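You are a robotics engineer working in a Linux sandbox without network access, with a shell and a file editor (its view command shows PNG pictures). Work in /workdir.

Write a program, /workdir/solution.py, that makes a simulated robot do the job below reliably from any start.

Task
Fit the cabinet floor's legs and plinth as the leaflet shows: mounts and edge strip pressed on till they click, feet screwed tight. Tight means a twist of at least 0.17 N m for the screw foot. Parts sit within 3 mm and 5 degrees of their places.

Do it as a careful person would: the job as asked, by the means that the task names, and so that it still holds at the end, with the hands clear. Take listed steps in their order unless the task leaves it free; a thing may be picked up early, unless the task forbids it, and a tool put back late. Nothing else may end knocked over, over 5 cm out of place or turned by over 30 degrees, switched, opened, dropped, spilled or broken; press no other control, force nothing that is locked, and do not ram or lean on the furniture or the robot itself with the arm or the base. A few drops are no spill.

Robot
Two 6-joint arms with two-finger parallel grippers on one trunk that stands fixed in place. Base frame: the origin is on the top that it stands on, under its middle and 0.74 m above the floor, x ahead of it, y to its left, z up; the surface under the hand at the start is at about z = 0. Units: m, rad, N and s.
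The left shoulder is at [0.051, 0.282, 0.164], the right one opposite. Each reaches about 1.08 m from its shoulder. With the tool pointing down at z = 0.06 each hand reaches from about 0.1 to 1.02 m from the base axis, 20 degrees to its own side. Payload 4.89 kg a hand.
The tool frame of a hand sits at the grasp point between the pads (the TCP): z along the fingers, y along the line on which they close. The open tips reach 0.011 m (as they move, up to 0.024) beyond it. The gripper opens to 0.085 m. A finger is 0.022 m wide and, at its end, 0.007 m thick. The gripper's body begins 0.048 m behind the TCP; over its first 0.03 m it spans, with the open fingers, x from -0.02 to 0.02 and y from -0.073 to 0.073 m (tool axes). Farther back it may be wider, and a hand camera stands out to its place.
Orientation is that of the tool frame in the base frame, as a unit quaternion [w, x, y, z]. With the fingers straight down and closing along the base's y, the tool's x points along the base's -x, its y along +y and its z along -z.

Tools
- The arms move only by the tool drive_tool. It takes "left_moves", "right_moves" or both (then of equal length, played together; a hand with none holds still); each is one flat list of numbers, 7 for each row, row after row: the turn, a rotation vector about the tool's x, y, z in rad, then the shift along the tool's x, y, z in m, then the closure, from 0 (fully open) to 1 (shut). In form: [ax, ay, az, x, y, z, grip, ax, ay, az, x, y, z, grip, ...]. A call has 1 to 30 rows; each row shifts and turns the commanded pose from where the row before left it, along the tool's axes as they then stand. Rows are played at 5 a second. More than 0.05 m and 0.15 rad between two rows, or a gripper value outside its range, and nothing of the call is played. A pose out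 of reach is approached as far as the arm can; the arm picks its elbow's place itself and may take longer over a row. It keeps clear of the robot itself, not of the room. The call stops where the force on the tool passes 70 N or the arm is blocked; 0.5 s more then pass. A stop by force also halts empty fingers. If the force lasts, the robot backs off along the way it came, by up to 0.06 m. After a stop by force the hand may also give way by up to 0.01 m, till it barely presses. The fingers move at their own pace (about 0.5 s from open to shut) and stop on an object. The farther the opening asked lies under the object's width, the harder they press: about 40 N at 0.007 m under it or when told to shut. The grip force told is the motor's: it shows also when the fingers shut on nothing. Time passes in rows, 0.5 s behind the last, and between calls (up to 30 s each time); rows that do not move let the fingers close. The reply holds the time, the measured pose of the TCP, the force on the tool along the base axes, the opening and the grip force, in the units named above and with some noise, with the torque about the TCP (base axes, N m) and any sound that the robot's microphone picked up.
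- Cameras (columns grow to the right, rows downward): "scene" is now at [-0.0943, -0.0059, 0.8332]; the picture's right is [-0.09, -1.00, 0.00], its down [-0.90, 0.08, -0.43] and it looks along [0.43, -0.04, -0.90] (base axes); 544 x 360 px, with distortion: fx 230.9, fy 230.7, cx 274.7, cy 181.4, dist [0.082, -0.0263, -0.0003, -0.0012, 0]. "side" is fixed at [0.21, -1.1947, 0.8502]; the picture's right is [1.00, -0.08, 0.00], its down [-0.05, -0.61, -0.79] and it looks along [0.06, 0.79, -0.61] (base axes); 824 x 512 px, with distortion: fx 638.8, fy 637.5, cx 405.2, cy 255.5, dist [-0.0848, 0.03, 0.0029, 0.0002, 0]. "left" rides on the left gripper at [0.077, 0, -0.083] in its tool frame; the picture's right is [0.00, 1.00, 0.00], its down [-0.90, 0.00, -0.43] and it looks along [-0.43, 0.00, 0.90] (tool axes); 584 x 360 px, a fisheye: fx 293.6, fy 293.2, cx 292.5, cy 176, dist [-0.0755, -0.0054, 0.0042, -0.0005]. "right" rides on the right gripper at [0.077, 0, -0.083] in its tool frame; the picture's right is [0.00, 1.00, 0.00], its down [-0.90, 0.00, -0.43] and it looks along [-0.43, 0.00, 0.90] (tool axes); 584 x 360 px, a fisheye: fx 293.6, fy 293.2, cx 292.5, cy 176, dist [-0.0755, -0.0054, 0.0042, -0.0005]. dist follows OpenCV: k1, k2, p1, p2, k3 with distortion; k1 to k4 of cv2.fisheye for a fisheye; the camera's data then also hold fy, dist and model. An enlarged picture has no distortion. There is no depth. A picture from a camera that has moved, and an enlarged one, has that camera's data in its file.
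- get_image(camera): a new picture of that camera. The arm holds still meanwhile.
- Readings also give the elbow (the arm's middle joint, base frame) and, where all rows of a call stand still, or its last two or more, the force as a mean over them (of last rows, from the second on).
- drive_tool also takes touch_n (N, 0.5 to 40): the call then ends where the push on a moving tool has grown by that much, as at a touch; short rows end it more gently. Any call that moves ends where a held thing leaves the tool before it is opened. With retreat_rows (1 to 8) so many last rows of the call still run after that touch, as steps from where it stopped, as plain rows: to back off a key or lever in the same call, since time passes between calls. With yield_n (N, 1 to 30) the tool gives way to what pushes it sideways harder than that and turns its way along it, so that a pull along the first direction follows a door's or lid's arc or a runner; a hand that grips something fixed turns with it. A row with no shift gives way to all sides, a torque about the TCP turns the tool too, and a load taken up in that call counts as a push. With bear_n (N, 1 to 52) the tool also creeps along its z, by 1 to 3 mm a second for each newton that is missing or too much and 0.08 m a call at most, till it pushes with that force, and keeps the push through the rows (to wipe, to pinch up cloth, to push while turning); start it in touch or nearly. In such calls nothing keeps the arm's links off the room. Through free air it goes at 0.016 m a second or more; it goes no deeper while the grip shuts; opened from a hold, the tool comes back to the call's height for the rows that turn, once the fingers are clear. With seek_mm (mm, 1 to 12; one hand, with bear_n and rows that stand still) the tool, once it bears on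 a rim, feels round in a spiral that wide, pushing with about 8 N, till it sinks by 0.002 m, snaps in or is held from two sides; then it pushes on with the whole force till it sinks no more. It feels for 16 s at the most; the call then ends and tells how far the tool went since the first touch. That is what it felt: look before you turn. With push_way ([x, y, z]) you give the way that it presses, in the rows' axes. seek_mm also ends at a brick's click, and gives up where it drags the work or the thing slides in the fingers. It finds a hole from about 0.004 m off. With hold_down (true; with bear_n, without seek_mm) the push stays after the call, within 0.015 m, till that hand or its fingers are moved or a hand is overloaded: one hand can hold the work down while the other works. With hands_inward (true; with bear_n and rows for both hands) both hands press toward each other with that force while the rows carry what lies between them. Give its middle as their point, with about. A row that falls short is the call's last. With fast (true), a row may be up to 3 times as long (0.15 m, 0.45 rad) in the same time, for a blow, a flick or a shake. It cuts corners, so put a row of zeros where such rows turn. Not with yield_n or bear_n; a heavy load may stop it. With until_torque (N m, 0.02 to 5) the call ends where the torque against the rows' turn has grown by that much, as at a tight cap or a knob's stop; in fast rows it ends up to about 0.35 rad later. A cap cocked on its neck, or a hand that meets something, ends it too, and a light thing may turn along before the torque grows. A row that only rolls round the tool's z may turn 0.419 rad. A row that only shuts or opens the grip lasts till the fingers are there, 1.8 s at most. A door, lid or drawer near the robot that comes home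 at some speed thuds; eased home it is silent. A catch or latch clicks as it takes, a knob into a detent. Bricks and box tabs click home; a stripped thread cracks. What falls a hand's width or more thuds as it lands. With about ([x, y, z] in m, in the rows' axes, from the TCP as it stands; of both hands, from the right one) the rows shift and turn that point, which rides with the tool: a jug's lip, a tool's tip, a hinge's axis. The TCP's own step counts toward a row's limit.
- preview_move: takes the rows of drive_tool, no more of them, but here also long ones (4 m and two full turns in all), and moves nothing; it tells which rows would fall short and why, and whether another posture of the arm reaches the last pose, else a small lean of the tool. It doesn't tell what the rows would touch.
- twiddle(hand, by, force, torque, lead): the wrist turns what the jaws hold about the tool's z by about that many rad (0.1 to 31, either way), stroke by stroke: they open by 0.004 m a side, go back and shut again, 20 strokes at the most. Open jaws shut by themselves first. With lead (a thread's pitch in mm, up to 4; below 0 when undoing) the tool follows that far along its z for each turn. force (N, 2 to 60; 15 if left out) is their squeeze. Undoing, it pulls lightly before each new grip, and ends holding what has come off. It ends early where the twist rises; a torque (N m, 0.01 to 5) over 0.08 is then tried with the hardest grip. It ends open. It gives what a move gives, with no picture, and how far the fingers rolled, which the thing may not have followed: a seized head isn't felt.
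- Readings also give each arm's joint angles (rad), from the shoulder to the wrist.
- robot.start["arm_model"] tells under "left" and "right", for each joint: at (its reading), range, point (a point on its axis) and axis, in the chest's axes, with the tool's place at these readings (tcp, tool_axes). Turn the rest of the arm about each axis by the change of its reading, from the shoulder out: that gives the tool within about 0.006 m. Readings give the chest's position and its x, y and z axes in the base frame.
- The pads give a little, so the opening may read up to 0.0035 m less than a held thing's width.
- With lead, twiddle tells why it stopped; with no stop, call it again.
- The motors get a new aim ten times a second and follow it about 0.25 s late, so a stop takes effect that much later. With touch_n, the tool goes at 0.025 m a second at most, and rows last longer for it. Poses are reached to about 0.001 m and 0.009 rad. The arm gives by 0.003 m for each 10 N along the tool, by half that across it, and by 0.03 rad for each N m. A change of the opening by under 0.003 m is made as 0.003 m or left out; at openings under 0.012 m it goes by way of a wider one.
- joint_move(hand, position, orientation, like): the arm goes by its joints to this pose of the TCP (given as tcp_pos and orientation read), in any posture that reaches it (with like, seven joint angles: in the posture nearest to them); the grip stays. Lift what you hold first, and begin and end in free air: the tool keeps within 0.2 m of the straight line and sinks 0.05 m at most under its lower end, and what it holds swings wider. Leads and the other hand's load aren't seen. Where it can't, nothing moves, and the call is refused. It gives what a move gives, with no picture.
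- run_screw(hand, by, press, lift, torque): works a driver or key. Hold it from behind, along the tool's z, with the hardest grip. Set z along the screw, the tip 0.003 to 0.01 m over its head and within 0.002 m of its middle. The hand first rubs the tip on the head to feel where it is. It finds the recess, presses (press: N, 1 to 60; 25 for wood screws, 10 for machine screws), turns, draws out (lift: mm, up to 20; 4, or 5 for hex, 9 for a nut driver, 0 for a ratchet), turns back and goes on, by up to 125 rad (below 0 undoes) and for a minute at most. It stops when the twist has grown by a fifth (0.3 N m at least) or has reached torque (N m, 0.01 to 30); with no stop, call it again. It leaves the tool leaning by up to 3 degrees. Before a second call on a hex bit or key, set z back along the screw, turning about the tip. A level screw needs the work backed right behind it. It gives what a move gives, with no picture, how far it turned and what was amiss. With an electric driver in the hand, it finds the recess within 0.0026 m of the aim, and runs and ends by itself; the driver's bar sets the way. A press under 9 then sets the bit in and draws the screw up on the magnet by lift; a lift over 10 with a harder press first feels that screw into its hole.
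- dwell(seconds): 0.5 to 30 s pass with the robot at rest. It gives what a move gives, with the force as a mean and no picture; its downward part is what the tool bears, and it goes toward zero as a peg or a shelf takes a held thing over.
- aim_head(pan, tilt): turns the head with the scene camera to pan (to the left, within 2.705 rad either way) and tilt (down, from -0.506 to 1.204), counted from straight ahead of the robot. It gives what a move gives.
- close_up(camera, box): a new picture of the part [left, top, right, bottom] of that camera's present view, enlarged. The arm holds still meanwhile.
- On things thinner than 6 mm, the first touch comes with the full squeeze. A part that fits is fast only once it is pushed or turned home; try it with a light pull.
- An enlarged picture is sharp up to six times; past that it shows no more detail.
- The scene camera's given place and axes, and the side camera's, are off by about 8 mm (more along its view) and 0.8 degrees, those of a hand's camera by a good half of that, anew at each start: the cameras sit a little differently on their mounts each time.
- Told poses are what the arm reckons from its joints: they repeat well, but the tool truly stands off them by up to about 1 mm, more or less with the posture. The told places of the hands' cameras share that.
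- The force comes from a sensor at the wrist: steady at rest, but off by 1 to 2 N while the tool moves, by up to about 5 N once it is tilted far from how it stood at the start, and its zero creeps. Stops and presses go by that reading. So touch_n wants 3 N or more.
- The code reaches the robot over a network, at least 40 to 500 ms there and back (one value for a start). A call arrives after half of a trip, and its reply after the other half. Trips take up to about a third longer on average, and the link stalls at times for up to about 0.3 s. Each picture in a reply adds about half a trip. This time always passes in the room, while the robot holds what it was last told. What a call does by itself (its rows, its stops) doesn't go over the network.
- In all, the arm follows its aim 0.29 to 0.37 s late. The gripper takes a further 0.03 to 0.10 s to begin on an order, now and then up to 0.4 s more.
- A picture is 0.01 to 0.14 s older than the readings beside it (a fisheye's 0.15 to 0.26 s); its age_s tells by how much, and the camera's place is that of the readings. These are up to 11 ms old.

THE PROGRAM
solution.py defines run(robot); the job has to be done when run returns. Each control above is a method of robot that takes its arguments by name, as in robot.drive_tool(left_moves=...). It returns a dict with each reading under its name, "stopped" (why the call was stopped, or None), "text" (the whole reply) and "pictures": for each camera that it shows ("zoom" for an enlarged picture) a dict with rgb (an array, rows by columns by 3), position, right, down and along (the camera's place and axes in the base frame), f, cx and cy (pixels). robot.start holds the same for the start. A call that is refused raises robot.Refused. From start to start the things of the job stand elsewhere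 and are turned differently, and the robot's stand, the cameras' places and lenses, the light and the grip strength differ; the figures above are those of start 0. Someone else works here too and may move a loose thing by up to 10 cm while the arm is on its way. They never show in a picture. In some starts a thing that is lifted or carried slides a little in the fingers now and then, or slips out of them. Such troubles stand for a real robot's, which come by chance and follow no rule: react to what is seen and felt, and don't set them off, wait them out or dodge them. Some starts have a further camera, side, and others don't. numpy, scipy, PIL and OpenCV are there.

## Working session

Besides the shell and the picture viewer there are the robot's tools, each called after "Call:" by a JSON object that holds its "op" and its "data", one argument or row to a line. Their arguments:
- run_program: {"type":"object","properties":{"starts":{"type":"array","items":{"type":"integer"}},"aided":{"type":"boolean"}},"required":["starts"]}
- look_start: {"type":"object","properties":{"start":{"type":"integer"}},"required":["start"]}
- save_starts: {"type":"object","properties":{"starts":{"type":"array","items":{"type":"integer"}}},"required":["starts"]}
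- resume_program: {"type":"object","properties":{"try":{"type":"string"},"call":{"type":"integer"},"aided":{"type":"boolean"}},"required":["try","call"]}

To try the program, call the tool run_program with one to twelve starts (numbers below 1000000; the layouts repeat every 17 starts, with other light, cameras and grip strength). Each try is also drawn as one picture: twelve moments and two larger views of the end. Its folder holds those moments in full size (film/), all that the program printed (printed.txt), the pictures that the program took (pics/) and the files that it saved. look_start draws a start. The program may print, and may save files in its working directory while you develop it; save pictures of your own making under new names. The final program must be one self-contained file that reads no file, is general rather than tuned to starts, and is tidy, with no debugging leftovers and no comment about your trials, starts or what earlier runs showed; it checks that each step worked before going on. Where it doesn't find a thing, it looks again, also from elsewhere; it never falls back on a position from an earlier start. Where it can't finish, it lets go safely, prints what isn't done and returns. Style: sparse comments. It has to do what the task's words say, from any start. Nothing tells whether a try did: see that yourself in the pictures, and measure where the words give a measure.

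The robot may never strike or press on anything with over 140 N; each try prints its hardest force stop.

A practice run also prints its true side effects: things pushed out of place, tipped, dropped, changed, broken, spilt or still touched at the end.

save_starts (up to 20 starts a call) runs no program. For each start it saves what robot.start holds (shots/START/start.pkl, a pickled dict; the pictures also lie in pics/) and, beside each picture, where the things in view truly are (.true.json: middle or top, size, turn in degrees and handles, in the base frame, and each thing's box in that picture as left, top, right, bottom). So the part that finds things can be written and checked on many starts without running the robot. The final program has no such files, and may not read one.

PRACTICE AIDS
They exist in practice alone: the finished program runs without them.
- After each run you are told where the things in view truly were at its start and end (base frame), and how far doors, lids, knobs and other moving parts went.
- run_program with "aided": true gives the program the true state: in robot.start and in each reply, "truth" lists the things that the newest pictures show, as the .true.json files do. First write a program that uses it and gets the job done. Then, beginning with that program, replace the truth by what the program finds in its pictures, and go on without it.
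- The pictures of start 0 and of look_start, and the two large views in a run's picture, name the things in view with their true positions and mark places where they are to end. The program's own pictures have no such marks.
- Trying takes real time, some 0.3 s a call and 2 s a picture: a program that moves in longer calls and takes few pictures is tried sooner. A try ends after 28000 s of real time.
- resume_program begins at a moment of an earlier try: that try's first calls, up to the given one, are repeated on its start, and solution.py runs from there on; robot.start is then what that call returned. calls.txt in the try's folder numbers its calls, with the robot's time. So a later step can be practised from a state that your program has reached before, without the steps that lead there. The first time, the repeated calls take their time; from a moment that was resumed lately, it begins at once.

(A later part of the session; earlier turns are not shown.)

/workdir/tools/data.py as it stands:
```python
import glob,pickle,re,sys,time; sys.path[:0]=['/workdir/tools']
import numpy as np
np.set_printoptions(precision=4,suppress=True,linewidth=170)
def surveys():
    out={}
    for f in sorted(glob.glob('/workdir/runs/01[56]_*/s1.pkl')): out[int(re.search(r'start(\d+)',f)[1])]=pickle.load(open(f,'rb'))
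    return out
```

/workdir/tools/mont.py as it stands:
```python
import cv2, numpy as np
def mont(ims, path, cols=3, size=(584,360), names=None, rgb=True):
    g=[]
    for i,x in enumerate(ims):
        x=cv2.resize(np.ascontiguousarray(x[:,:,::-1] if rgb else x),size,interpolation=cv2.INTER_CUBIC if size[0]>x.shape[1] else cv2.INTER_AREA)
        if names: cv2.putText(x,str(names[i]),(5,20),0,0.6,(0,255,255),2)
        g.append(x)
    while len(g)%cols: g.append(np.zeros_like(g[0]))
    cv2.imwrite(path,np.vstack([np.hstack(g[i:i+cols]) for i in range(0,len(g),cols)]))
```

```bash
cd /workdir && ls runs | tail -8 && cut -c1-210 runs/020_start0/log.txt | head -150
```

```text
016_start31
017_start0
018_start0
019_start15
020_start0
020_start13
020_start5
020_start8
  100 #58 look (272.1,-43.1,77.7) True 
  151 #95 look (272.1,-43.1,77.7) True 
  171 #109 survey pa93(274.8,-48.9,11.3) bo75(340.3,161.3,45.9) le94(636,-108,133.3) bl84(300.3,279.5,12.9) bl73(300.1,-382.4,11.4) mo90(226.9,417.1,19.5) mo89(399.5,-238.6,31.1) mo86(171.5,-380.9,18.7) mo81(50
  171 #109 plan left mount (502.9,247.9,19.8) cost 3.5 w34 lean 33,62 FINAL to (386.2,-12.8,20.4) 
  189 #111 inspect err (1.8,-0.9,-1.3) yaw -0.5 tilt 95.7/95 
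  195 #113      l {'touch_n': 6} 13 p (499.4,251.4,31.2) F [-1.2, 1.0, -0.3] T [-0.13, -0.14, -0.01] gap 0.0484 q5 -0.642  
  199 #115 take True gap 34.0 
  212 #123 track 0.77 err (-0.4,0.3,-0.4) yaw -0.4 tilt 0.2/0 at (274.5,-48.7,20.6) -8.4 
  212 #123 check_hold 0.84 err (-0.9,0.6,0.8) yaw -0.5 tilt 0.1/0 hold (-1.3,13.6,25.7) 
  222 #131 track 0.89 err (-0.1,0.2,0.0) yaw -0.4 tilt 0.2/0 at (274.9,-48.8,21.0) -8.4 
  222 #131 check_hold 0.83 err (-1.5,1.9,0.4) yaw -0.4 tilt 0.3/0 hold (-1.3,14.0,25.7) 
  226 #133      l {'touch_n': 5} 4 p (385.9,-27.6,58.1) F [1.1, -1.0, 1.8] T [0.1, 0.1, 0.16] gap 0.034 q5 -0.419  stopped in row 4 (left hand): the force on the tool changed by as much as was asked; the comman
  226 #133 lower (11.1) 
  228 #134      l {'bear_n': 10} 5 p (385.9,-27.8,58.1) F [1.1, -0.6, 10.1] T [0.27, 0.14, 0.2] gap 0.034 q5 -0.415  
  230 #135      l {'bear_n': 32} 5 p (386.0,-28.0,58.0) F [-1.4, 0.9, 32.3] T [0.6, 0.17, 0.26] gap 0.034 q5 -0.408  
  232 #136      l {'bear_n': 42} 5 p (386.0,-28.2,57.3) F [-2.5, 3.1, 41.7] T [0.79, 0.18, 0.23] gap 0.034 q5 -0.407  
  234 #137      l {'bear_n': 52} 5 p (386.1,-28.4,57.2) F [-3.5, 3.6, 51.3] T [0.93, 0.14, 0.2] gap 0.034 q5 -0.401  
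  234 #137 click_in False h (10.5) 
  248 #147 track 0.91 err (-0.2,0.2,0.0) yaw -0.5 tilt 0.2/0 at (274.8,-48.8,21.0) -8.5 
  248 #147 check_hold 0.83 err (-1.2,1.3,-0.9) yaw -0.0 tilt 0.3/0 hold (-1.3,13.9,25.7) 
  257 #155 track 0.88 err (-0.1,0.2,0.2) yaw -0.5 tilt 0.3/0 at (274.8,-48.8,21.2) -8.5 
  257 #155 check_hold 0.83 err (-1.1,1.8,-0.3) yaw -1.3 tilt 0.3/0 hold (-1.5,14.2,25.7) 
  261 #157      l {'touch_n': 5} 4 p (386.1,-27.0,57.5) F [1.3, -1.8, 0.5] T [0.23, 0.05, 0.15] gap 0.034 q5 -0.412  stopped in row 4 (left hand): the force on the tool changed by as much as was asked; the comm
  261 #157 lower (10.3) 
  263 #158      l {'bear_n': 10} 5 p (386.1,-27.1,57.5) F [0.1, -0.2, 10.1] T [0.42, 0.18, 0.14] gap 0.034 q5 -0.41  
  265 #159      l {'bear_n': 32} 5 p (386.2,-27.5,57.3) F [-1.3, 3.9, 29.2] T [0.75, 0.32, 0.21] gap 0.034 q5 -0.405  
  267 #160      l {'bear_n': 42} 5 p (386.2,-27.8,57.3) F [-2.4, 4.9, 41.4] T [1.0, 0.26, 0.2] gap 0.034 q5 -0.4  
  269 #161      l {'bear_n': 52} 5 p (386.2,-28.1,57.2) F [-3.0, 6.0, 51.5] T [1.14, 0.2, 0.18] gap 0.034 q5 -0.394  
  269 #161 click_in False h (10.4) 
  283 #171 track 0.90 err (-0.6,0.4,0.1) yaw -0.4 tilt 0.3/0 at (274.4,-48.6,21.1) -8.4 
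  283 #171 check_hold 0.83 err (-1.0,1.5,-0.9) yaw -0.0 tilt 0.2/0 hold (-1.3,13.8,25.7) 
  293 #179 track 0.90 err (-0.2,0.2,0.4) yaw -0.5 tilt 0.3/0 at (274.8,-48.8,21.4) -8.5 
  293 #179 check_hold 0.83 err (-1.4,1.7,0.3) yaw -0.3 tilt 0.1/0 hold (-1.3,14.1,25.7) 
  297 #181      l {'touch_n': 5} 4 p (385.2,-26.8,57.2) F [1.7, -1.8, -0.6] T [0.2, 0.09, 0.21] gap 0.034 q5 -0.41  stopped in row 4 (left hand): the force on the tool changed by as much as was asked; the comma
  297 #181 lower (9.7) 
  299 #182      l {'bear_n': 10} 5 p (384.5,-25.9,54.9) F [-2.1, 2.7, 9.6] T [0.49, 0.32, 0.2] gap 0.034 q5 -0.414  
  302 #183      l {'bear_n': 32, 'seek_mm': 4} 5 p (384.2,-25.7,46.6) F [2.4, -2.4, 0.4] T [0.51, 0.33, 0.23] gap 0.034 q5 -0.41 HEARD snap stopped in row 5 (left hand): it sank and bears again, or is held from
  302 #183 click_in True h (-0.8) 
  312 #191 track 0.95 err (0.6,0.4,0.3) yaw -0.4 tilt 0.2/0 at (275.6,-48.6,21.3) -8.4 
  312 #191 fill ======== mount True 
  312 #191 plan left mount (399.5,-238.6,31.1) cost 3.3 w34 lean 27,62 FINAL to (371.9,-115.3,21.6) 
  327 #199 inspect err (0.3,0.4,0.3) yaw -0.0 tilt 89.4/90 
  332 #201      l {'touch_n': 6} 13 p (400.1,-244.5,45.6) F [-0.1, -1.6, -0.8] T [0.27, -0.02, -0.01] gap 0.0475 q5 2.724  
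  336 #203 take True gap 34.0 
  351 #211 track 0.89 err (0.2,0.2,0.1) yaw -0.4 tilt 0.1/0 at (275.2,-48.8,21.1) -8.4 
  351 #211 check_hold 0.71 err (0.4,2.0,-4.4) yaw 0.3 tilt 1.8/1 hold (0.1,16.5,30.1) 
  361 #219 track 0.92 err (0.4,0.3,0.3) yaw -0.4 tilt 0.1/0 at (275.4,-48.6,21.3) -8.4 
  361 #219 check_hold 0.84 err (0.4,2.8,-4.0) yaw -0.8 tilt 0.5/1 hold (-0.2,16.9,30.0) 
  364 #221      l {'touch_n': 5} 4 p (369.8,-132.2,58.3) F [1.4, -1.6, -0.5] T [0.14, 0.06, 0.17] gap 0.034 q5 -0.325  
  364 #221 lower (6.8) 
  366 #222      l {'bear_n': 10} 5 p (369.1,-131.0,55.3) F [-0.1, 3.2, 9.3] T [0.47, 0.1, 0.09] gap 0.034 q5 -0.323  
  368 #223      l {'bear_n': 32} 5 p (368.9,-131.3,46.4) F [-0.8, 5.8, 27.8] T [0.6, 0.12, 0.14] gap 0.034 q5 -0.321 HEARD snap 
  368 #223 click_in True h (-4.9) 
  384 #234 track 0.95 err (0.5,0.9,0.2) yaw 0.6 tilt 0.1/0 at (275.5,-49.1,21.2) -8.4 
  384 #234 fill ======== mount True 
  384 #234 plan left mount (226.9,417.1,19.5) cost 5.4 w34 lean 21,65 detour to (610.3,240.0,11.1) 
  397 #241 inspect err (1.0,0.6,0.1) yaw 0.5 tilt 94.8/95 
  402 #243      l {'touch_n': 6} 13 p (229.6,432.0,35.3) F [-1.4, 0.2, -1.0] T [-0.05, -0.15, 0.06] gap 0.0475 q5 -1.988  
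  407 #245 take True gap 33.1 
  417 #252 check_hold 0.85 err (0.2,-0.2,2.6) yaw -0.1 tilt 30.8/32 hold (-6.1,15.2,32.0) 
  422 #254      l {'touch_n': 4} 13 p (607.1,246.3,48.7) F [-4.2, 0.5, 0.6] T [-0.1, -0.18, 0.33] gap 0.0331 q5 -0.054  stopped in row 12 (left hand): the force on the tool changed by as much as was asked; the 
  432 #262 inspect err (-0.2,1.3,0.7) yaw -0.0 tilt 33.7/32 
  432 #262 plan left mount (600.8,241.3,28.7) cost 1.6 w34 lean 19,15 FINAL to (179.3,17.7,21.1) 
  436 #264 inspect err (-0.4,1.1,-0.1) yaw 0.3 tilt 33.4/32 
  442 #266      l {'touch_n': 6} 13 p (597.5,240.4,39.4) F [0.0, 0.1, -1.0] T [-0.02, -0.05, 0.0] gap 0.048 q5 0.098  
  446 #268 take True gap 34.0 
  456 #275 track 0.83 err (0.3,0.8,0.9) yaw 0.3 tilt 0.1/0 at (275.3,-49.2,21.9) -8.7 
  456 #275 check_hold 0.93 err (0.9,0.9,0.4) yaw -0.4 tilt 1.1/1 hold (0.6,5.0,30.9) 
  466 #283 track 0.92 err (0.5,0.8,1.0) yaw 0.2 tilt 0.2/0 at (275.6,-49.2,22.0) -8.8 
  466 #283 check_hold 0.91 err (1.1,0.8,0.7) yaw 0.1 tilt 1.1/2 hold (0.6,5.3,30.7) 
  470 #285      l {'touch_n': 5} 4 p (178.6,11.8,61.2) F [-0.9, -1.5, 0.9] T [0.1, -0.07, -0.02] gap 0.034 q5 -0.632  
  470 #285 lower (8.1) 
  472 #286      l {'bear_n': 10} 5 p (178.2,12.1,54.3) F [-1.0, -3.0, 2.1] T [-0.07, 0.06, -0.04] gap 0.034 q5 -0.635  
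  474 #287      l {'bear_n': 32} 5 p (177.4,12.6,51.0) F [-7.0, 6.0, 30.2] T [0.29, -0.34, -0.03] gap 0.034 q5 -0.623 HEARD snap 
  474 #287 click_in True h (-2.1) 
  489 #298 track 0.99 err (0.4,0.9,0.7) yaw 0.3 tilt 0.0/0 at (275.4,-49.1,21.7) -8.7 
  489 #298 fill ======== mount True [2.7s]
  489 #298 plan left mount (171.5,-380.9,18.7) cost 7.6 w58 lean 31,30 detour to (600.0,340.6,21.3) 
  499 #301 inspect err (0.4,0.7,0.2) yaw -0.3 tilt 95.3/95 
  504 #303      l {'touch_n': 6} 13 p (191.8,-381.2,43.4) F [-2.0, -0.4, -1.0] T [0.06, -0.2, 0.0] gap 0.0648 q5 1.0  
  509 #305 take True gap 58.0 
  521 #312 check_hold 0.94 err (0.5,1.6,2.5) yaw 0.4 tilt 97.5/98 hold (0.8,19.9,-4.2) 
  526 #314      l {'touch_n': 4} 12 p (600.0,338.4,43.7) F [0.4, -1.6, 0.6] T [0.3, -0.01, 0.01] gap 0.058 q5 -1.405  stopped in row 12 (left hand): the force on the tool changed by as much as was asked; the co
  536 #322 inspect err (0.9,1.4,-0.8) yaw 0.2 tilt 95.1/95 
  536 #322 plan left mount (600.9,360.4,19.2) cost 3.2 w34 lean 20,43 detour to (600.0,349.7,11.1) 
  546 #329 inspect err (0.6,1.1,-0.2) yaw 0.3 tilt 95.3/95 
  552 #331      l {'touch_n': 6} 13 p (600.7,367.3,32.5) F [-1.6, 0.7, -0.6] T [-0.13, -0.23, 0.12] gap 0.048 q5 -1.894  
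  556 #333 take True gap 33.6 
  566 #340 check_hold 0.80 err (-0.1,1.0,0.6) yaw -0.1 tilt 37.0/32 hold (-0.3,15.7,24.2) 
  571 #342      l {'touch_n': 4} 12 p (600.3,351.2,41.3) F [1.3, -1.8, 1.4] T [0.26, 0.05, 0.09] gap 0.0336 q5 -1.333  stopped in row 12 (left hand): the force on the tool changed by as much as was asked; the c
  581 #350 inspect err (1.0,1.6,-2.6) yaw -0.2 tilt 32.2/32 
  581 #350 plan left mount (601.0,360.6,25.4) cost 1.4 w34 lean 17,15 FINAL to (163.8,-84.7,21.6) 
  591 #357 inspect err (1.0,0.9,-0.4) yaw -0.0 tilt 32.0/32 
  596 #359      l {'touch_n': 6} 13 p (600.8,362.6,38.7) F [-1.1, 0.4, -0.7] T [-0.09, -0.14, 0.08] gap 0.0484 q5 -1.855  
  601 #361 take True gap 34.0 
  611 #368 track 0.94 err (0.5,0.5,0.8) yaw 0.3 tilt 0.2/0 at (275.5,-49.5,21.8) -8.7 
  611 #368 check_hold 0.82 err (0.7,0.0,0.7) yaw 0.1 tilt 1.0/1 hold (0.4,3.2,30.5) 
  621 #376 track 0.97 err (0.6,0.6,0.7) yaw 0.3 tilt 0.2/0 at (275.5,-49.4,21.7) -8.7 
  621 #376 check_hold 0.92 err (0.3,-0.0,0.6) yaw 0.4 tilt 0.3/1 hold (0.5,3.2,31.0) 
  625 #378      l {'touch_n': 5} 4 p (163.2,-88.1,59.6) F [-0.7, -1.0, -0.1] T [0.17, 0.01, 0.01] gap 0.034 q5 -0.538  
  625 #378 lower (6.8) 
  627 #379      l {'bear_n': 10} 5 p (163.1,-88.9,53.1) F [-2.6, 1.7, 10.8] T [0.24, -0.12, 0.0] gap 0.034 q5 -0.531  
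  629 #380      l {'bear_n': 32} 5 p (162.0,-88.7,50.0) F [-8.0, 6.8, 32.1] T [0.35, -0.27, 0.04] gap 0.034 q5 -0.524 HEARD snap 
  629 #380 click_in True h (-2.8) 
  645 #391 track 0.99 err (0.5,0.7,0.6) yaw 0.3 tilt 0.2/0 at (275.5,-49.2,21.6) -8.7 
  645 #391 fill ======== mount True [4.6s]
  645 #391 plan right clip (436.9,-382.2,13.5) cost 1.8 w44 lean 0,0 FINAL to (371.5,-116.4,26.5) 
  658 #399 inspect err (-0.4,1.3,1.2) yaw 0.3 tilt 0.3/0 
  664 #401      r {'touch_n': 6} 13 p (440.7,-394.9,27.8) F [0.5, -0.4, 0.0] T [0.03, 0.09, 0.02] gap 0.058 q5 0.99  
  668 #403 take True gap 43.9 
  674 #405 track 0.87 err (-0.2,-0.1,0.6) yaw 0.4 tilt 0.1/0 at (274.8,-50.1,21.6) -8.6 
  674 #405 check_hold 0.73 err (0.5,-0.9,-0.4) yaw -0.7 tilt 1.5/0 hold (-0.3,0.5,27.7) 
  678 #408 track 0.87 err (-0.1,0.0,0.6) yaw 0.5 tilt 0.2/0 at (274.9,-50.0,21.6) -8.5 
  678 #408 check_hold 0.70 err (0.1,-0.8,0.5) yaw -1.3 tilt 0.9/1 hold (-0.4,0.6,27.5) 
  684 #410      r {'touch_n': 5} 18 p (370.8,-116.1,70.1) F [0.9, -0.6, -1.3] T [0.1, 0.08, -0.03] gap 0.0439 q5 -0.967  stopped in row 14 (right hand): the force on the tool changed by as much as was asked; th
  684 #410 lower (16.8) 
  686 #411      r {'bear_n': 10} 5 p (370.7,-116.2,60.8) F [-0.2, -3.5, 2.4] T [-0.16, 0.16, -0.04] gap 0.0439 q5 -0.963  
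  688 #412 slide_on False h (7.4) 
  698 #420 track 0.94 err (0.1,-0.1,0.3) yaw 0.4 tilt 0.1/0 at (275.1,-50.1,21.3) -8.6 
  698 #420 check_hold 0.71 err (-0.3,-0.6,-0.6) yaw -0.1 tilt 0.4/1 hold (-0.3,0.5,27.8) 
  702 #423 track 0.88 err (-0.1,0.0,0.4) yaw 0.5 tilt 0.1/0 at (274.9,-50.0,21.4) -8.5 
  702 #423 check_hold 0.72 err (0.4,-0.1,-1.3) yaw -0.1 tilt 0.5/1 hold (-0.3,0.1,28.2) 
  709 #425      r {'touch_n': 5} 18 p (371.0,-116.8,54.3) F [0.4, -0.4, 0.4] T [0.07, 0.05, -0.02] gap 0.0439 q5 -0.946  
  709 #425 lower (0.5) 
  709 #425 slide_on True h (0.5) 
  719 #433 track 0.98 err (-0.4,-0.1,0.5) yaw 0.5 tilt 0.2/0 at (274.7,-50.1,21.5) -8.5 
  719 #433 fill ======== clip True 
  719 #433 plan right clip (429.8,307.3,13.6) cost 1.8 w44 lean 1,0 FINAL to (163.1,-86.0,26.3) 
  730 #440 inspect err (0.4,0.2,0.2) yaw 0.6 tilt 0.7/0 
  736 #442      r {'touch_n': 6} 13 p (434.1,294.1,26.8) F [0.1, 0.9, 0.1] T [-0.14, 0.01, -0.03] gap 0.0576 q5 2.201  
  740 #444 take True gap 43.9 
  752 #451 track 0.81 err (-0.0,-0.2,0.2) yaw 0.5 tilt 0.1/0 at (275.0,-50.2,21.2) -8.5 
  752 #451 check_hold 0.72 err (0.7,-0.3,-1.2) yaw -0.2 tilt 0.8/1 hold (-0.5,0.7,27.5) 
  762 #459 track 0.82 err (-0.1,0.1,0.0) yaw 0.5 tilt 0.0/0 at (274.9,-49.9,21.0) -8.5 
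  762 #459 check_hold 0.73 err (-0.1,1.4,-1.2) yaw -0.4 tilt 2.7/2 hold (-0.3,-1.7,28.8) 
  764 #461 track 0.92 err (-0.2,0.1,0.0) yaw 0.5 tilt 0.1/0 at (274.8,-49.9,21.0) -8.5 
  764 #461 check_hold 0.74 err (0.2,-0.2,-0.1) yaw 0.2 tilt 2.5/1 hold (-0.5,0.6,27.0) 
  766 #463 track 0.92 err (-0.1,0.0,0.1) yaw 0.4 tilt 0.1/0 at (274.9,-50.0,21.1) -8.6 
  766 #463 check_hold 0.71 err (-0.3,-0.2,-1.0) yaw -0.2 tilt 0.8/1 hold (-0.3,0.6,27.3) 
  774 #465      r {'touch_n': 5} 18 p (163.5,-84.8,53.8) F [0.5, -0.3, 0.2] T [0.07, 0.06, 0.0] gap 0.0439 q5 -0.524  stopped in row 18 (right hand): the force on the tool changed by as much as was asked; the c
  774 #465 lower (1.1) 
  774 #465 slide_on True h (1.1) 
  777 #468 track 0.95 err (-0.0,0.2,0.1) yaw 0.4 tilt 0.1/0 at (275.0,-49.8,21.1) -8.6 
  777 #468 fill ======== clip True 
  777 #468 plan right foot (369.5,-519.7,28.3) cost 1.0 w51 lean 1,0 FINAL to (386.6,-14.1,55.0) 
  784 #470 inspect err (-0.6,1.6,-1.2) yaw 0.0 tilt 3.2/0 
  790 #472      r {'touch_n': 6} 13 p (370.0,-521.0,56.2) F [1.3, 0.5, -0.4] T [-0.07, 0.2, 0.01] gap 0.0655 q5 -0.574  
  794 #474 take True gap 51.6 
  800 #478 track 0.96 err (-0.1,0.1,0.3) yaw 0.5 tilt 0.1/0 at (275.0,-49.9,21.3) -8.5 
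  800 #478 check_hold 0.77 err (-0.4,1.9,-1.9) yaw 0.0 tilt 2.4/3 hold (0.2,-0.0,58.9) 
```

View /workdir/runs/020_start0/film.png

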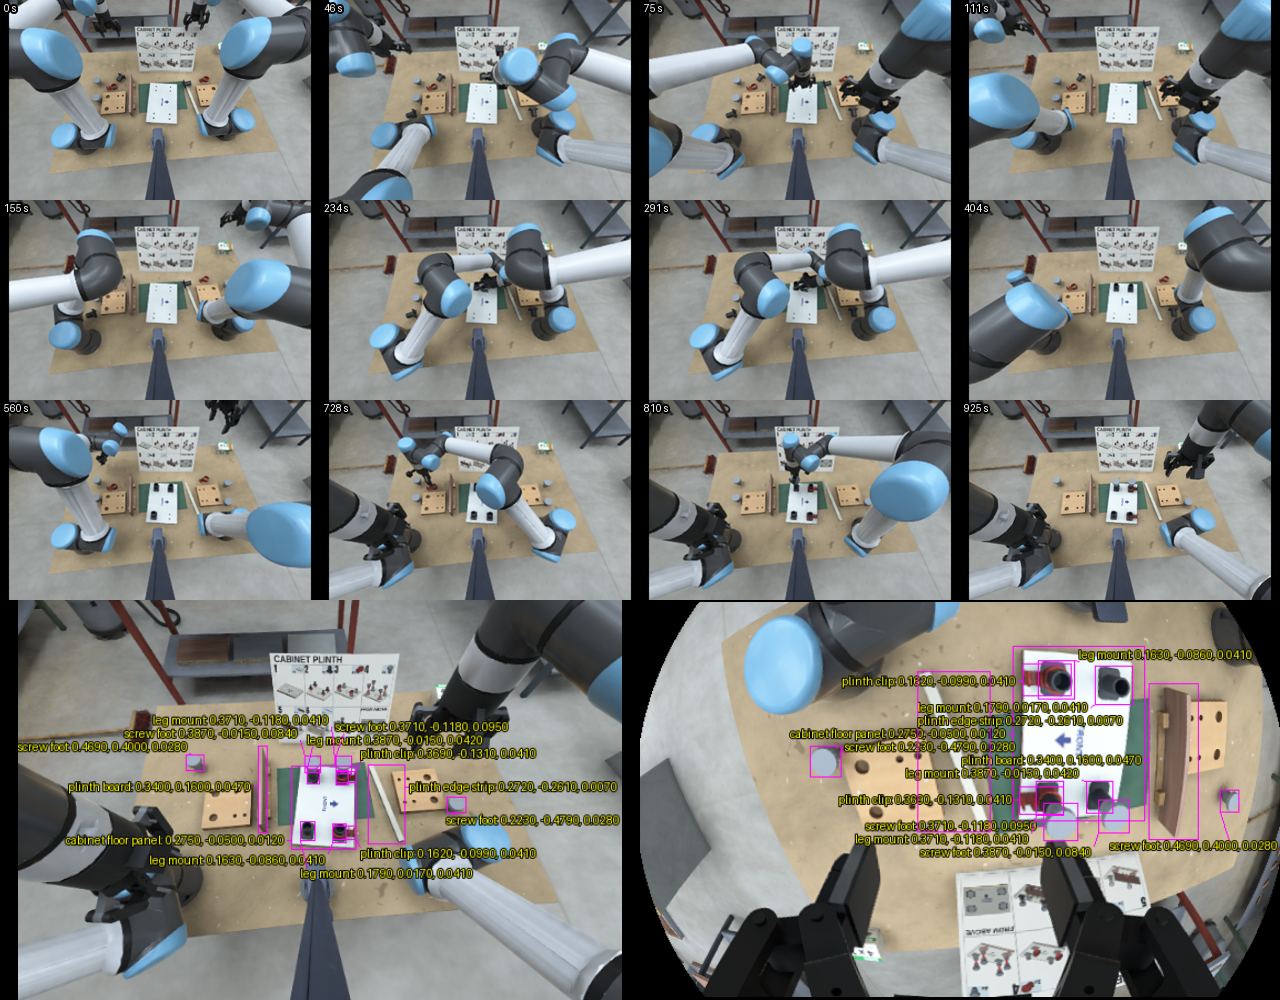

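```bash
cd /workdir && cut -c1-190 runs/020_start0/log.txt | sed -n 150,215p; cat runs/020_start0/printed.txt | tail -5; cat tools/dev.py tools/lay.py tools/build.py
```

```text
  800 #478 check_hold 0.77 err (-0.4,1.9,-1.9) yaw 0.0 tilt 2.4/3 hold (0.2,-0.0,58.9) 
  810 #486 track 0.96 err (-0.0,0.0,0.4) yaw 0.5 tilt 0.2/0 at (275.0,-49.9,21.4) -8.5 
  810 #486 check_hold 0.80 err (-0.3,1.6,-2.2) yaw 0.0 tilt 1.1/1 hold (-0.2,-0.1,58.7) 
  814 #488      r {'touch_n': 4} 5 p (387.0,-14.2,123.9) F [0.5, -0.4, 0.1] T [0.02, 0.07, -0.01] gap 0.0516 q5 -0.529 HEARD pop stopped in row 5 (right hand): the force on the tool changed 
  814 #488 lower (10.1) 
  814 #488 start_thread True h (10.1) 
  814 #488 free_arc right 60 
  814 #488 free_arc right 60 
  819 #489      r {'bear_n': 4, 'until_torque': 0.16} 14 p (388.2,-14.3,123.3) F [2.0, -0.8, 4.1] T [-0.14, -0.1, 0.03] gap 0.0512 q5 2.964  
  819 #489 stroke False turned 3.5 
  832 #493      r {'bear_n': 4, 'until_torque': 0.16} 24 p (387.5,-14.3,117.7) F [1.7, 0.3, 3.7] T [0.05, -0.12, 0.02] gap 0.0512 q5 2.969  
  832 #493 stroke False turned 9.4 
  848 #497      r {'bear_n': 4, 'until_torque': 0.16} 24 p (387.4,-14.6,112.3) F [2.8, 0.5, 2.7] T [0.01, -0.13, 0.04] gap 0.0508 q5 2.96  
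  848 #497 stroke False turned 15.4 
  858 #501      r {'bear_n': 4, 'until_torque': 0.16} 7 p (387.5,-13.0,110.4) F [3.1, 2.0, 3.0] T [0.31, -0.14, 0.03] gap 0.0512 q5 -1.321  
  863 #502      r {'bear_n': 4, 'until_torque': 0.16} 30 p (386.7,-14.1,109.0) F [0.6, -0.8, 0.1] T [0.08, 0.02, -0.25] gap 0.0508 q5 0.344  stopped in row 23 (right hand): the torque grew b
  865 #503      r {'bear_n': 12} 4 p (387.2,-13.7,108.4) F [-2.0, -2.3, 12.4] T [-0.1, 0.09, 0.03] gap 0.0508 q5 0.368  
  867 #504      r {'bear_n': 12} 4 p (387.2,-13.5,108.4) F [-1.3, -2.9, 12.7] T [0.0, 0.18, 0.26] gap 0.0508 q5 0.4  
  869 #505      r {'bear_n': 12} 4 p (386.8,-13.8,108.4) F [1.3, -2.3, 11.2] T [-0.08, 0.18, 0.29] gap 0.0508 q5 0.442  
  871 #506      r {'bear_n': 12} 4 p (387.0,-13.7,108.4) F [0.4, -2.7, 11.8] T [-0.05, 0.04, 0.31] gap 0.0508 q5 0.482  
  871 #506 stroke True turned 18.7 
  876 #510 track 0.94 err (0.4,-0.3,-0.2) yaw -0.0 tilt 0.3/0 at (275.4,-50.2,20.8) -9.0 
  876 #510 fill ======== foot True [2.5s]
  876 #510 plan right foot (329.3,388.9,26.6) cost 1.0 w51 lean 0,0 FINAL to (371.1,-117.9,54.6) 
  882 #512 inspect err (-0.0,-0.8,-1.9) yaw 0.0 tilt 4.3/0 
  888 #514      r {'touch_n': 6} 13 p (328.8,389.6,56.7) F [0.8, -0.3, 0.0] T [0.03, 0.11, -0.02] gap 0.0655 q5 0.396  
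  892 #516 take True gap 52.0 
  896 #518 track 0.93 err (0.2,-0.4,0.7) yaw 0.2 tilt 0.3/0 at (275.3,-50.4,21.7) -8.8 
  896 #518 check_hold 0.71 err (1.5,-1.2,-2.6) yaw 0.0 tilt 2.9/4 hold (-0.5,-0.5,60.1) 
  901 #521 track 0.93 err (0.1,-0.6,1.3) yaw 0.2 tilt 0.3/0 at (275.2,-50.6,22.3) -8.8 
  901 #521 check_hold 0.73 err (1.8,-0.1,-2.9) yaw 0.0 tilt 1.6/3 hold (-0.9,-0.9,60.1) 
  903 #523 track 0.93 err (0.1,-0.6,1.7) yaw 0.2 tilt 0.3/0 at (275.2,-50.6,22.7) -8.8 
  903 #523 check_hold 0.74 err (1.3,-0.1,-1.7) yaw 0.0 tilt 0.5/2 hold (-0.7,-0.7,59.6) 
  912 #530 track 0.94 err (0.2,-0.4,1.7) yaw 0.2 tilt 0.4/0 at (275.2,-50.4,22.7) -8.8 
  912 #530 check_hold 0.66 err (1.4,-0.2,-2.5) yaw 0.0 tilt 1.1/2 hold (-1.5,-1.2,60.3) 
  916 #532      r {'touch_n': 4} 5 p (369.8,-117.3,125.9) F [0.7, -0.2, -0.8] T [-0.13, 0.14, 0.0] gap 0.052 q5 0.48  
  916 #532 lower (9.2) 
  916 #532 start_thread True h (9.2) 
  916 #532 free_arc right 60 
  919 #535 track 0.81 err (0.3,-0.3,0.7) yaw 0.2 tilt 0.2/0 at (275.3,-50.2,21.7) -8.8 
  919 #535 free_arc left 60 
  919 #535 free_arc right 60 
  919 #535 free_arc left 60 
  919 #535 free_arc right 60 
  919 #535 free_arc left 60 
  919 #535 free_arc right 60 
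  919 #535 free_arc left 60 
  919 #535 free_arc right 60 
  919 #535 free_arc left 60 
  919 #535 free_arc right 60 
  919 #535 free_arc left 60 
  919 #535 free_arc right 60 
  919 #535 free_arc left 60 
  919 #535 free_arc right 60 
  919 #535 free_arc left 60 
  919 #535 free_arc right 60 
  919 #535 free_arc left 60 
  919 #535 free_arc right 60 
  919 #535 free_arc left 60 
  919 #535 free_arc right 60 
  919 #535 fill ======== foot False [3.0s]
  925 #537 cpu 33.288474315
Setback: a pose is out of the right arm's reach
Setback: a pose is out of the right arm's reach
Setback: a pose is out of the right arm's reach
Setback: a pose is out of the right arm's reach
Not fitted: foot, foot, foot, board, strip
import sys,os; sys.path[:0]=['/workdir/tools']
from data import *
from mont import mont
import build; globals().update(build.load())
from lay import truth
KINDS={'cabinet':PANEL,'leg mount':MOUNT,'plinth clip':CLIP,'screw foot':FOOT,'plinth board':BOARD,'plinth edge':STRIP}
def true_things(tr):
    out=[]
    for t in tr:
        for k,K in KINDS.items():
            if t['name'].startswith(k):
                T=flat_pose(*t['centre'],math.radians(t['yaw']))@pose(tipped(t['tilt']))@shift(*-K.middle)
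                if not any(o.kind is K and np.linalg.norm(o.centre()-t['centre'])<0.012 for o in out): out.append(Thing(K,T))
    return out
def robot_mask(arms,q,side,gap=FULL_GAP):
    out=[capsule((0,0,0),(-0.1,0,0.85),0.045),capsule((0,0,0.01),(0,0,0.08),0.05)]
    for s,a in arms.items():
        T,links=a.links(q[s])
        out+=[capsule(p[0],r[0],rad*0.85) for p,r,rad in links[:9 if s!=side else 6]]+[capsule(a.shoulder*(1,1,0.1),a.shoulder,0.065)]
        b=ROUGH_HAND if s!=side else hand_balls(gap)
        out+=[Solid(T[0]@shift(*r[:3]),(0,0,0),grow=r[3]) for r in b if r[0]<0.04 or s!=side]
    return out
def survey_views(n,d):
    st=pickle.load(open(f'/workdir/shots/{n%17}/start.pkl','rb')); arms={s:Arm(s,st) for s in('left','right')}; eyes={s:Eye() for s in arms}
    V=[View(p,eyes[p['side']],robot_mask(arms,p['q'],p['side'])) for p in d['views']]
    for v,p in zip(V,d['views']): v.tag=p['tag']
    return V,eyes
def draw(v,things,others=(),z=1,mask=True):
    im=np.clip(v.rgb,0,255); 
    if mask: im=im*(1-(1-v.open[...,None])*np.array([0.5,0.5,0]))+(1-v.open[...,None])*np.array([0,0,50])
    im=cv2.resize(np.clip(im,0,255).astype(np.uint8),None,fx=z,fy=z,interpolation=cv2.INTER_CUBIC)
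    for t in things:
        pts,n=outline(t,v,list(others)+[s for o in things if o is not t for s in o.solids()])
        for u in (v.project(pts)+0.5)*z-0.5: cv2.circle(im,np.int32(u*8),7,(0,255,0) if t.kind.colour in('dark','red','brown') else (255,0,255),-1,cv2.LINE_AA,3)
    return im
def calibrated(n,d):
    st=pickle.load(open(f'/workdir/shots/{n%17}/start.pkl','rb')); arms={s:Arm(s,st) for s in('left','right')}; eyes={s:Eye() for s in arms}
    for s,T in pickle.load(open('/workdir/exp/eyes.pkl','rb'))[n].items(): eyes[s].T=T
    V=[View(p,eyes[p['side']],robot_mask(arms,p['q'],p['side'])) for p in d['views']]
    for v,p in zip(V,d['views']): v.tag=p['tag']
    return V
def ortho(V,z,x=(-0.1,0.85),y=(-0.75,0.75),res=0.001,grid=0.05):
    gy,gx=np.meshgrid(np.arange(y[1],y[0],-res),np.arange(x[1],x[0],-res)); P=np.dstack([gx,gy,0*gx+z]); acc=0; W=1e-9
    for v in V:
        uv=v.project(P); w=sample(v.open,uv)*(0.4/np.linalg.norm(P-v.T[:3,3],axis=2))**12*((v.T[2,3]-z)/np.linalg.norm(P-v.T[:3,3],axis=2))**20
        acc=acc+sample(v.rgb,uv)*w[...,None]; W=W+w[...,None]
    im=(acc/W).astype(np.uint8)
    if grid:
        for a in np.arange(math.ceil(x[0]/grid)*grid,x[1],grid):
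            r=int(round((x[1]-a)/res)); im[min(r,len(im)-1),::4]=(0,0,255); cv2.putText(im,'%d'%round(a*1000),(0,r),0,0.35,(0,0,255))
        for b in np.arange(math.ceil(y[0]/grid)*grid,y[1],grid):
            c=int(round((y[1]-b)/res)); im[::4,min(c,im.shape[1]-1)]=(0,0,255); cv2.putText(im,'%d'%round(b*1000),(c,10),0,0.35,(0,0,255))
    return im
def plan_picture(V,things,bench=None,res=0.0025,x=(-0.1,0.85),y=(-0.85,0.85)):
    im=ortho(V,0.02,x,y,res,0); px=lambda p: np.int32(np.column_stack([(y[1]-p[:,1])/res,(x[1]-p[:,0])/res]))
    if bench is not None: cv2.polylines(im,[cv2.convexHull(px(bench.corners()))],True,(255,255,0))
    for t in things:
        for c in t.kind.corners: cv2.polylines(im,[cv2.convexHull(px(apply(t.T,c)))],True,(255,0,255))
        cv2.putText(im,t.kind.name[:2]+('%d'%(100*t.score) if hasattr(t,'score') else ''),px(t.centre()[None])[0]+(8,-8),0,0.4,(0,0,255))
    return im
import json,glob,pickle,sys
import numpy as np
def truth(n):
    seen={}
    out=[]
    for f in sorted(glob.glob(f'/workdir/shots/{n}/pics/*.true.json')):
        for t in json.load(open(f))['things']:
            k=(t['name'],tuple(t['centre']))
            if k not in seen: seen[k]=1; out.append(t)
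    return out
if __name__=='__main__':
    for n in range(17):
        T=truth(n); s=pickle.load(open(f'/workdir/shots/{n}/start.pkl','rb'))
        print(n,list(s['pictures']),s['left_tcp_pos'],s['right_tcp_pos'])
        for nm in sorted({t['name'] for t in T}):
            print('   ',nm[:14].ljust(14),' '.join('(%d,%d,%d y%d t%d)'%(*[round(1000*v) for v in t['centre']],t['yaw'],t['tilt']) for t in T if t['name']==nm))
import glob,sys
def source(extra=(), upto='zz'):
    files=[f for f in sorted(glob.glob('/workdir/src/*.py')) if f.split('/')[-1][0]<=upto]
    return ''.join(open(f).read() for f in files+list(extra))
def load(upto='zz', extra=()):
    ns={}
    for f in [f for f in sorted(glob.glob('/workdir/src/*.py')) if f.split('/')[-1][0]<=upto]+list(extra):
        exec(compile(open(f).read(),f,'exec'),ns)
    return ns
if __name__=='__main__':
    upto=sys.argv[1] if len(sys.argv)>1 else 'zz'
    open('/workdir/solution.py','w').write(source(sys.argv[2:],upto))
```

```bash
cd /workdir && ls runs/020_start13 && head -5 runs/020_start13/calls.txt && ls runs/020_start13/pics | head -5 && cat runs/020_start13/pics/*right.json | head -c 700; echo; du -sh runs; df -h /workdir | tail -1; grep -v "^ *[0-9]* #[0-9]*      " runs/020_start13/log.txt | cut -c1-130 | grep -E "check_hold|click_in|plan|inspect|SETB" | head -64
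```

```text
calls.txt
film
film.png
log.txt
pics
printed.txt
solution.py
1 1.4 s drive_tool
2 2.9 s drive_tool
3 8.7 s drive_tool
4 8.7 s get_image
5 9.9 s drive_tool
000_left.json
000_left.png
000_right.json
000_right.png
000_scene.json
{"position": [0.507, -0.4097, 0.3266], "right": [-0.0009, 1.0, 0.0018], "down": [0.9028, 0.0, 0.4301], "along": [0.4301, 0.002, -0.9028], "f": 293.6, "cx": 292.5, "cy": 176.0, "fy": 293.2, "dist": [-0.0755, -0.0054, 0.0042, -0.0005], "model": "fisheye", "age_s": 0.192}{"position": [0.4314, -0.3303, 0.48], "right": [0.0017, -1.0, -0.0021], "down": [-1.0, -0.0017, 0.0029], "along": [-0.0029, 0.0021, -1.0], "f": 293.6, "cx": 292.5, "cy": 176.0, "fy": 293.2, "dist": [-0.0755, -0.0054, 0.0042, -0.0005], "model": "fisheye", "age_s": 0.197}{"position": [0.4314, -0.3303, 0.48], "right": [0.0021, -1.0, -0.0021], "down": [-1.0, -0.0021, 0.0032], "along": [-0.0032, 0.0021, -1.0], "f": 293.6, "cx": 292.
651M	runs
/dev/vda        252G  2.3G   79G   3% /
  251 #180 plan left mount (528.1,294.3,21.0) cost 3.2 w34 lean 32,62 FINAL to (366.0,41.0,20.8) 
  270 #188 inspect err (-0.9,1.7,-1.2) yaw -0.5 tilt 95.9/95 
  288 #199 check_hold 0.81 err (0.2,1.1,-0.8) yaw -0.5 tilt 0.3/1 hold (1.1,11.7,26.4) 
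  295 #207 check_hold 0.67 err (0.4,0.1,-6.6) yaw 1.2 tilt 9.9/1 hold (1.1,8.3,33.5) 
  300 #214 check_hold 0.79 err (-0.1,-1.5,-7.0) yaw 0.7 tilt 0.2/9 hold (1.0,7.8,33.5) 
  310 #220 click_in False h (2.8) 
  322 #231 check_hold 0.82 err (-0.0,-2.5,-6.4) yaw -0.0 tilt 0.1/10 hold (1.0,7.6,33.5) 
  328 #239 check_hold 0.79 err (-0.1,-2.1,-6.2) yaw 0.5 tilt 0.5/10 hold (1.0,7.8,33.5) 
  338 #245 click_in False h (2.6) 
  348 #255 check_hold 0.82 err (-0.1,-2.4,-6.6) yaw -0.3 tilt 0.6/12 hold (1.0,7.6,33.5) 
  354 #263 check_hold 0.79 err (0.1,-2.0,-6.9) yaw 0.6 tilt 0.6/11 hold (1.0,7.8,33.5) 
  367 #269 click_in False h (-5.0) 
  383 #280 check_hold 0.79 err (-0.8,7.4,-5.0) yaw 0.6 tilt 33.0/42 hold (1.6,5.1,34.8) 
  395 #290 inspect err (1.2,0.4,-0.5) yaw -0.3 tilt 34.7/32 
  395 #290 plan left mount (541.2,-2.6,27.5) cost 1.4 w34 lean 20,15 FINAL to (366.2,40.9,22.0) 
  402 #297 inspect err (1.1,0.5,0.1) yaw -0.2 tilt 34.0/32 
  415 #308 check_hold 0.86 err (0.7,1.0,1.0) yaw 0.4 tilt 1.0/2 hold (-0.7,2.9,30.4) 
  422 #316 check_hold 0.80 err (-0.4,3.5,-0.2) yaw 2.7 tilt 3.8/1 hold (-0.2,-0.2,31.4) 
  427 #323 check_hold 0.80 err (-0.4,3.7,0.7) yaw 2.8 tilt 2.5/3 hold (0.1,-1.2,31.3) 
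  432 #330 check_hold 0.84 err (-0.4,4.7,-0.1) yaw 2.5 tilt 2.1/6 hold (0.0,-2.2,32.1) 
  439 #334 click_in True h (-3.8) 
  448 #344 plan left mount (184.2,-301.5,18.7) cost 3.8 w34 lean 11,53 detour to (540.0,10.3,11.1) [2.0s]
  462 #352 inspect err (-0.1,-0.8,-2.5) yaw -0.2 tilt 96.0/95 
  480 #363 check_hold 0.85 err (0.3,1.3,-1.7) yaw 0.4 tilt 25.7/32 hold (-0.5,11.9,25.0) 
  492 #373 inspect err (0.7,0.2,-2.3) yaw 0.1 tilt 33.2/32 
  492 #373 plan left mount (540.7,1.2,25.7) cost 1.5 w34 lean 18,15 FINAL to (366.0,-63.7,20.9) 
  499 #380 inspect err (0.7,0.8,-0.5) yaw 0.0 tilt 32.9/32 
  513 #391 check_hold 0.91 err (0.5,0.6,1.1) yaw 0.6 tilt 1.0/1 hold (-0.1,3.5,30.2) 
  519 #399 check_hold 0.78 err (0.3,2.5,-0.0) yaw -0.4 tilt 0.6/2 hold (-0.3,1.1,31.0) 
  524 #406 check_hold 0.80 err (0.0,1.7,0.7) yaw 0.0 tilt 1.6/1 hold (-0.4,2.3,30.3) 
  534 #412 click_in False h (5.8) 
  544 #422 check_hold 0.90 err (0.9,-1.3,2.8) yaw 0.4 tilt 5.9/17 hold (-0.4,0.8,25.2) 
  551 #430 check_hold 0.90 err (0.7,-0.7,2.2) yaw -0.3 tilt 2.0/11 hold (-0.4,-0.1,25.8) 
  556 #437 check_hold 0.89 err (0.9,-0.4,1.4) yaw -0.4 tilt 2.0/8 hold (-0.5,-1.2,26.3) 
  561 #444 check_hold 0.86 err (0.9,-0.2,1.0) yaw 0.2 tilt 0.5/6 hold (-0.4,-1.5,26.7) 
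  569 #449 click_in True h (1.8) 
  581 #460 plan left mount (423.8,336.8,19.7) cost 3.4 w34 lean 20,43 detour to (540.0,10.3,11.1) [2.2s]
  590 #467 inspect err (0.4,2.1,-5.1) yaw -1.7 tilt 101.4/95 
  605 #478 check_hold 0.84 err (-0.4,-0.7,-2.9) yaw 0.2 tilt 33.9/26 hold (-0.3,10.1,27.4) 
  616 #488 inspect err (0.0,-0.1,-2.9) yaw -0.2 tilt 33.0/32 
  616 #488 plan left mount (541.0,-3.1,25.1) cost 1.5 w34 lean 18,15 FINAL to (156.2,40.7,21.7) 
  624 #495 inspect err (0.1,0.6,-0.7) yaw -0.2 tilt 32.6/32 
  638 #506 check_hold 0.90 err (0.1,4.4,-0.6) yaw 0.2 tilt 1.0/11 hold (0.0,5.4,35.4) 
  644 #514 check_hold 0.92 err (0.5,3.2,-1.2) yaw 0.1 tilt 2.8/11 hold (-0.2,6.7,35.6) 
  650 #521 check_hold 0.92 err (0.3,3.4,-1.1) yaw -0.4 tilt 1.6/8 hold (-0.3,7.3,35.3) 
  655 #528 check_hold 0.92 err (0.6,3.0,-1.0) yaw 0.1 tilt 0.8/6 hold (-0.3,8.0,34.9) 
  661 #532 click_in True h (-6.7) 
  672 #543 plan right mount (275.2,-520.9,18.7) cost 4.2 w34 lean 15,54 detour to (545.2,-8.9,11.1) 
  678 #545 inspect err (0.6,0.3,-0.0) yaw -0.0 tilt 95.0/95 
  694 #556 check_hold 0.86 err (1.1,-1.9,0.3) yaw 0.0 tilt 25.3/32 hold (2.4,12.4,25.5) 
  704 #566 inspect err (-0.8,0.7,-0.8) yaw -0.2 tilt 35.9/32 
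  704 #566 plan left mount (539.2,-1.3,27.2) cost 1.5 w34 lean 21,15 FINAL to (156.1,-63.8,21.0) 
  715 #574 inspect err (-0.2,1.4,-2.8) yaw -0.3 tilt 35.1/32 
  729 #585 check_hold 0.93 err (-0.1,1.8,-0.3) yaw 0.1 tilt 2.4/4 hold (-0.0,2.6,30.1) 
  736 #593 check_hold 0.77 err (0.5,1.7,-0.1) yaw -0.1 tilt 1.0/1 hold (0.1,1.9,30.1) 
  743 #597 click_in True h (-3.4) 
  754 #608 plan left clip (546.7,202.1,13.7) cost 1.9 w44 lean 2,0 FINAL to (366.3,40.0,26.9) 
  762 #615 inspect err (1.5,0.9,-1.5) yaw -0.1 tilt 0.5/0 
  777 #626 check_hold 0.81 err (0.6,0.6,-0.7) yaw 0.3 tilt 0.9/1 hold (0.1,-0.2,25.1) 
  784 #634 check_hold 0.83 err (0.7,-0.1,0.6) yaw 0.1 tilt 1.5/1 hold (0.4,-0.8,24.6) 
  796 #644 plan left clip (476.3,-391.2,12.4) cost 2.2 w44 lean 16,15 FINAL to (156.0,39.7,27.4) 
  805 #651 inspect err (0.7,1.1,-1.8) yaw -0.4 tilt 0.5/0 
  824 #663 check_hold 0.79 err (0.3,0.3,0.6) yaw 0.7 tilt 3.0/2 hold (0.4,4.3,26.1) 
  830 #671 check_hold 0.82 err (0.7,1.3,-0.4) yaw -0.0 tilt 2.1/1 hold (0.5,5.0,28.1) 
```

```bash
cd /workdir && ls runs/020_start13/pics | grep png | sed -n 60,85p | tr '\n' ' '; python - <<'E'
import cv2,numpy as np,glob
ims=[]
for n in (199,207,214,506,514,585):
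    f=glob.glob(f'/workdir/runs/020_start13/pics/{n:03d}_*.png')
    im=cv2.imread(f[0]); im=cv2.resize(im[120:360,160:430],None,fx=1.6,fy=1.6,interpolation=cv2.INTER_CUBIC); cv2.putText(im,str(n),(5,20),0,0.7,(0,0,255),2); ims.append(im)
cv2.imwrite('/workdir/v/a.png',np.vstack([np.hstack(ims[:3]),np.hstack(ims[3:])]))
E
```

```text
158_right.png 160_right.png 162_right.png 166_right.png 169_right.png 171_right.png 174_right.png 177_right.png 179_right.png 183_right.png 185_right.png 187_right.png 190_left.png 192_left.png 195_left.png 200_right.png 203_right.png 205_right.png 207_right.png 212_left.png 214_left.png 216_left.png 224_left.png 226_left.png 228_left.png 233_left.png Traceback (most recent call last):
  File "<stdin>", line 5, in <module>
IndexError: list index out of range
```

View /workdir/v/a.png

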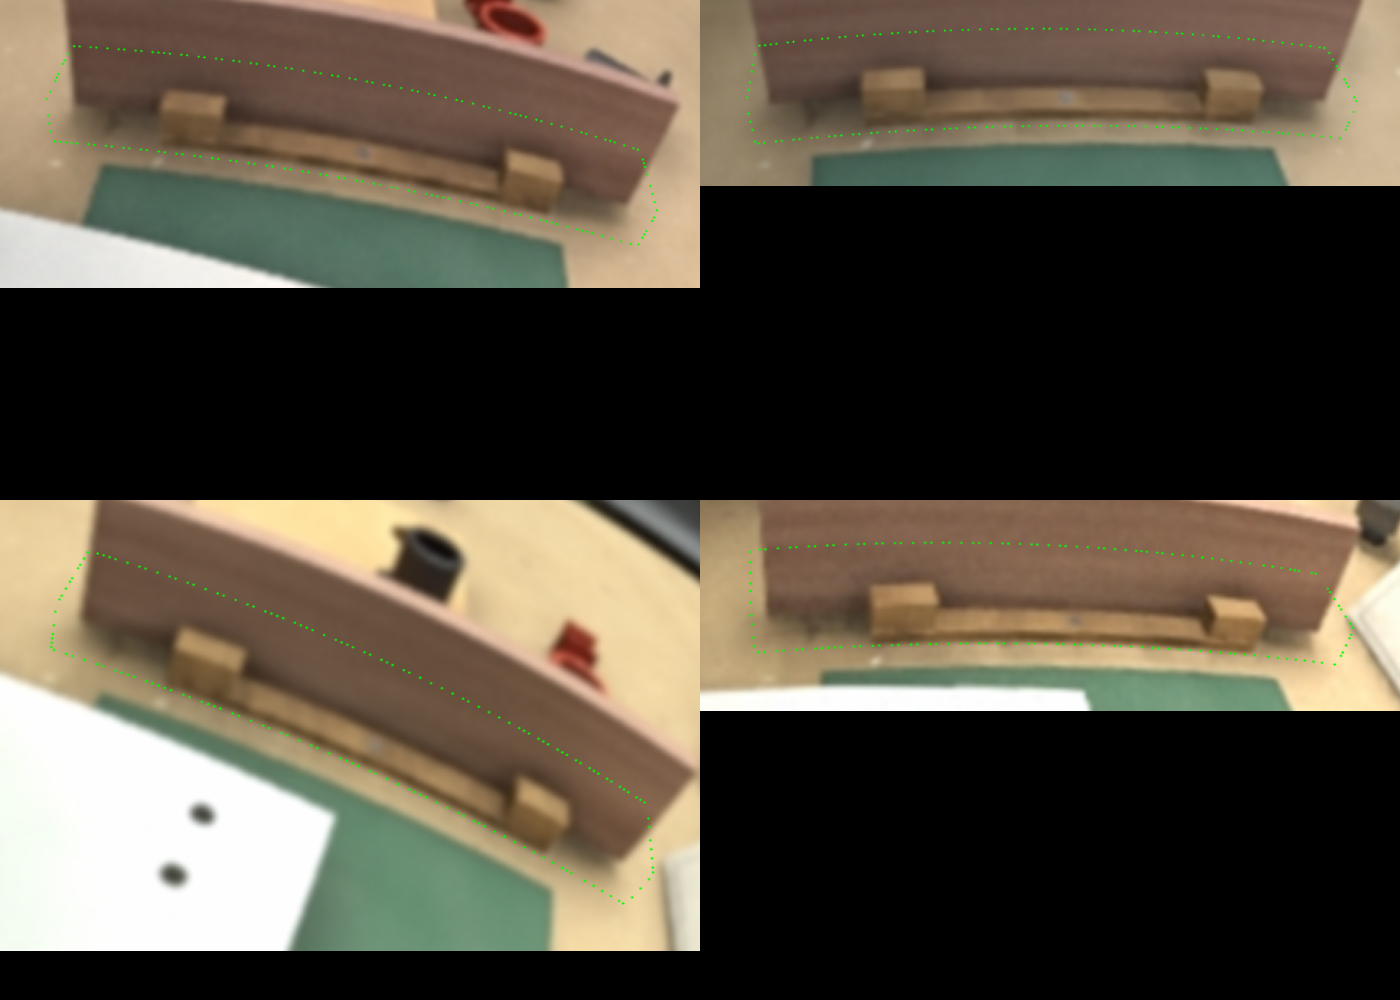

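```bash
cd /workdir && grep -n get_image runs/020_start13/calls.txt | awk '{print $1,$2}' | sed -n 66,84p | tr '\n' ';'; wc -l runs/020_start13/calls.txt; tail -1 runs/020_start13/log.txt;  ls runs/020_start13/pics | grep png | tail -2; ls runs/020_start13/pics | grep -c png; grep -c get_image runs/020_start13/calls.txt
```

```text
159:159 213.0;161:161 214.2;164:164 221.5;166:166 222.7;168:168 224.0;172:172 238.8;175:175 247.0;177:177 248.2;179:179 249.4;183:183 266.4;185:185 267.7;187:187 268.9;194:194 284.5;196:196 285.7;198:198 286.9;202:202 291.0;204:204 292.2;206:206 293.4;209:209 296.4;896 runs/020_start13/calls.txt
 1144 #896 cpu 80.101494658
948_left.png
950_left.png
290
286
```

```bash
cd /workdir && cat > tools/runs.py <<'E'
import glob,re
def pic_of(run,call):
    calls=[int(l.split()[0]) for l in open(f'/workdir/runs/{run}/calls.txt') if 'get_image' in l or 'close_up' in l]
    pics=sorted((f for f in glob.glob(f'/workdir/runs/{run}/pics/*.png') if not f.split('/')[-1].startswith('000')),key=lambda f:int(re.findall(r'(\d+)_[a-z]+.png',f)[0]))
    return pics[max(k for k,c in enumerate(calls) if c<=call)]
E
python - <<'E'
import cv2,numpy as np,glob,sys
sys.path[:0]=['/workdir/tools']
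from runs import *
ims=[]
for n in (199,207,214,506,514,585):
    im=cv2.imread(pic_of('020_start13',n)); im=cv2.resize(im[90:330,160:430],None,fx=1.6,fy=1.6,interpolation=cv2.INTER_CUBIC); cv2.putText(im,str(n),(5,20),0,0.7,(0,0,255),2); ims.append(im)
cv2.imwrite('/workdir/v/a.png',np.vstack([np.hstack(ims[:3]),np.hstack(ims[3:])]))
E
```

```text
(no output)
```

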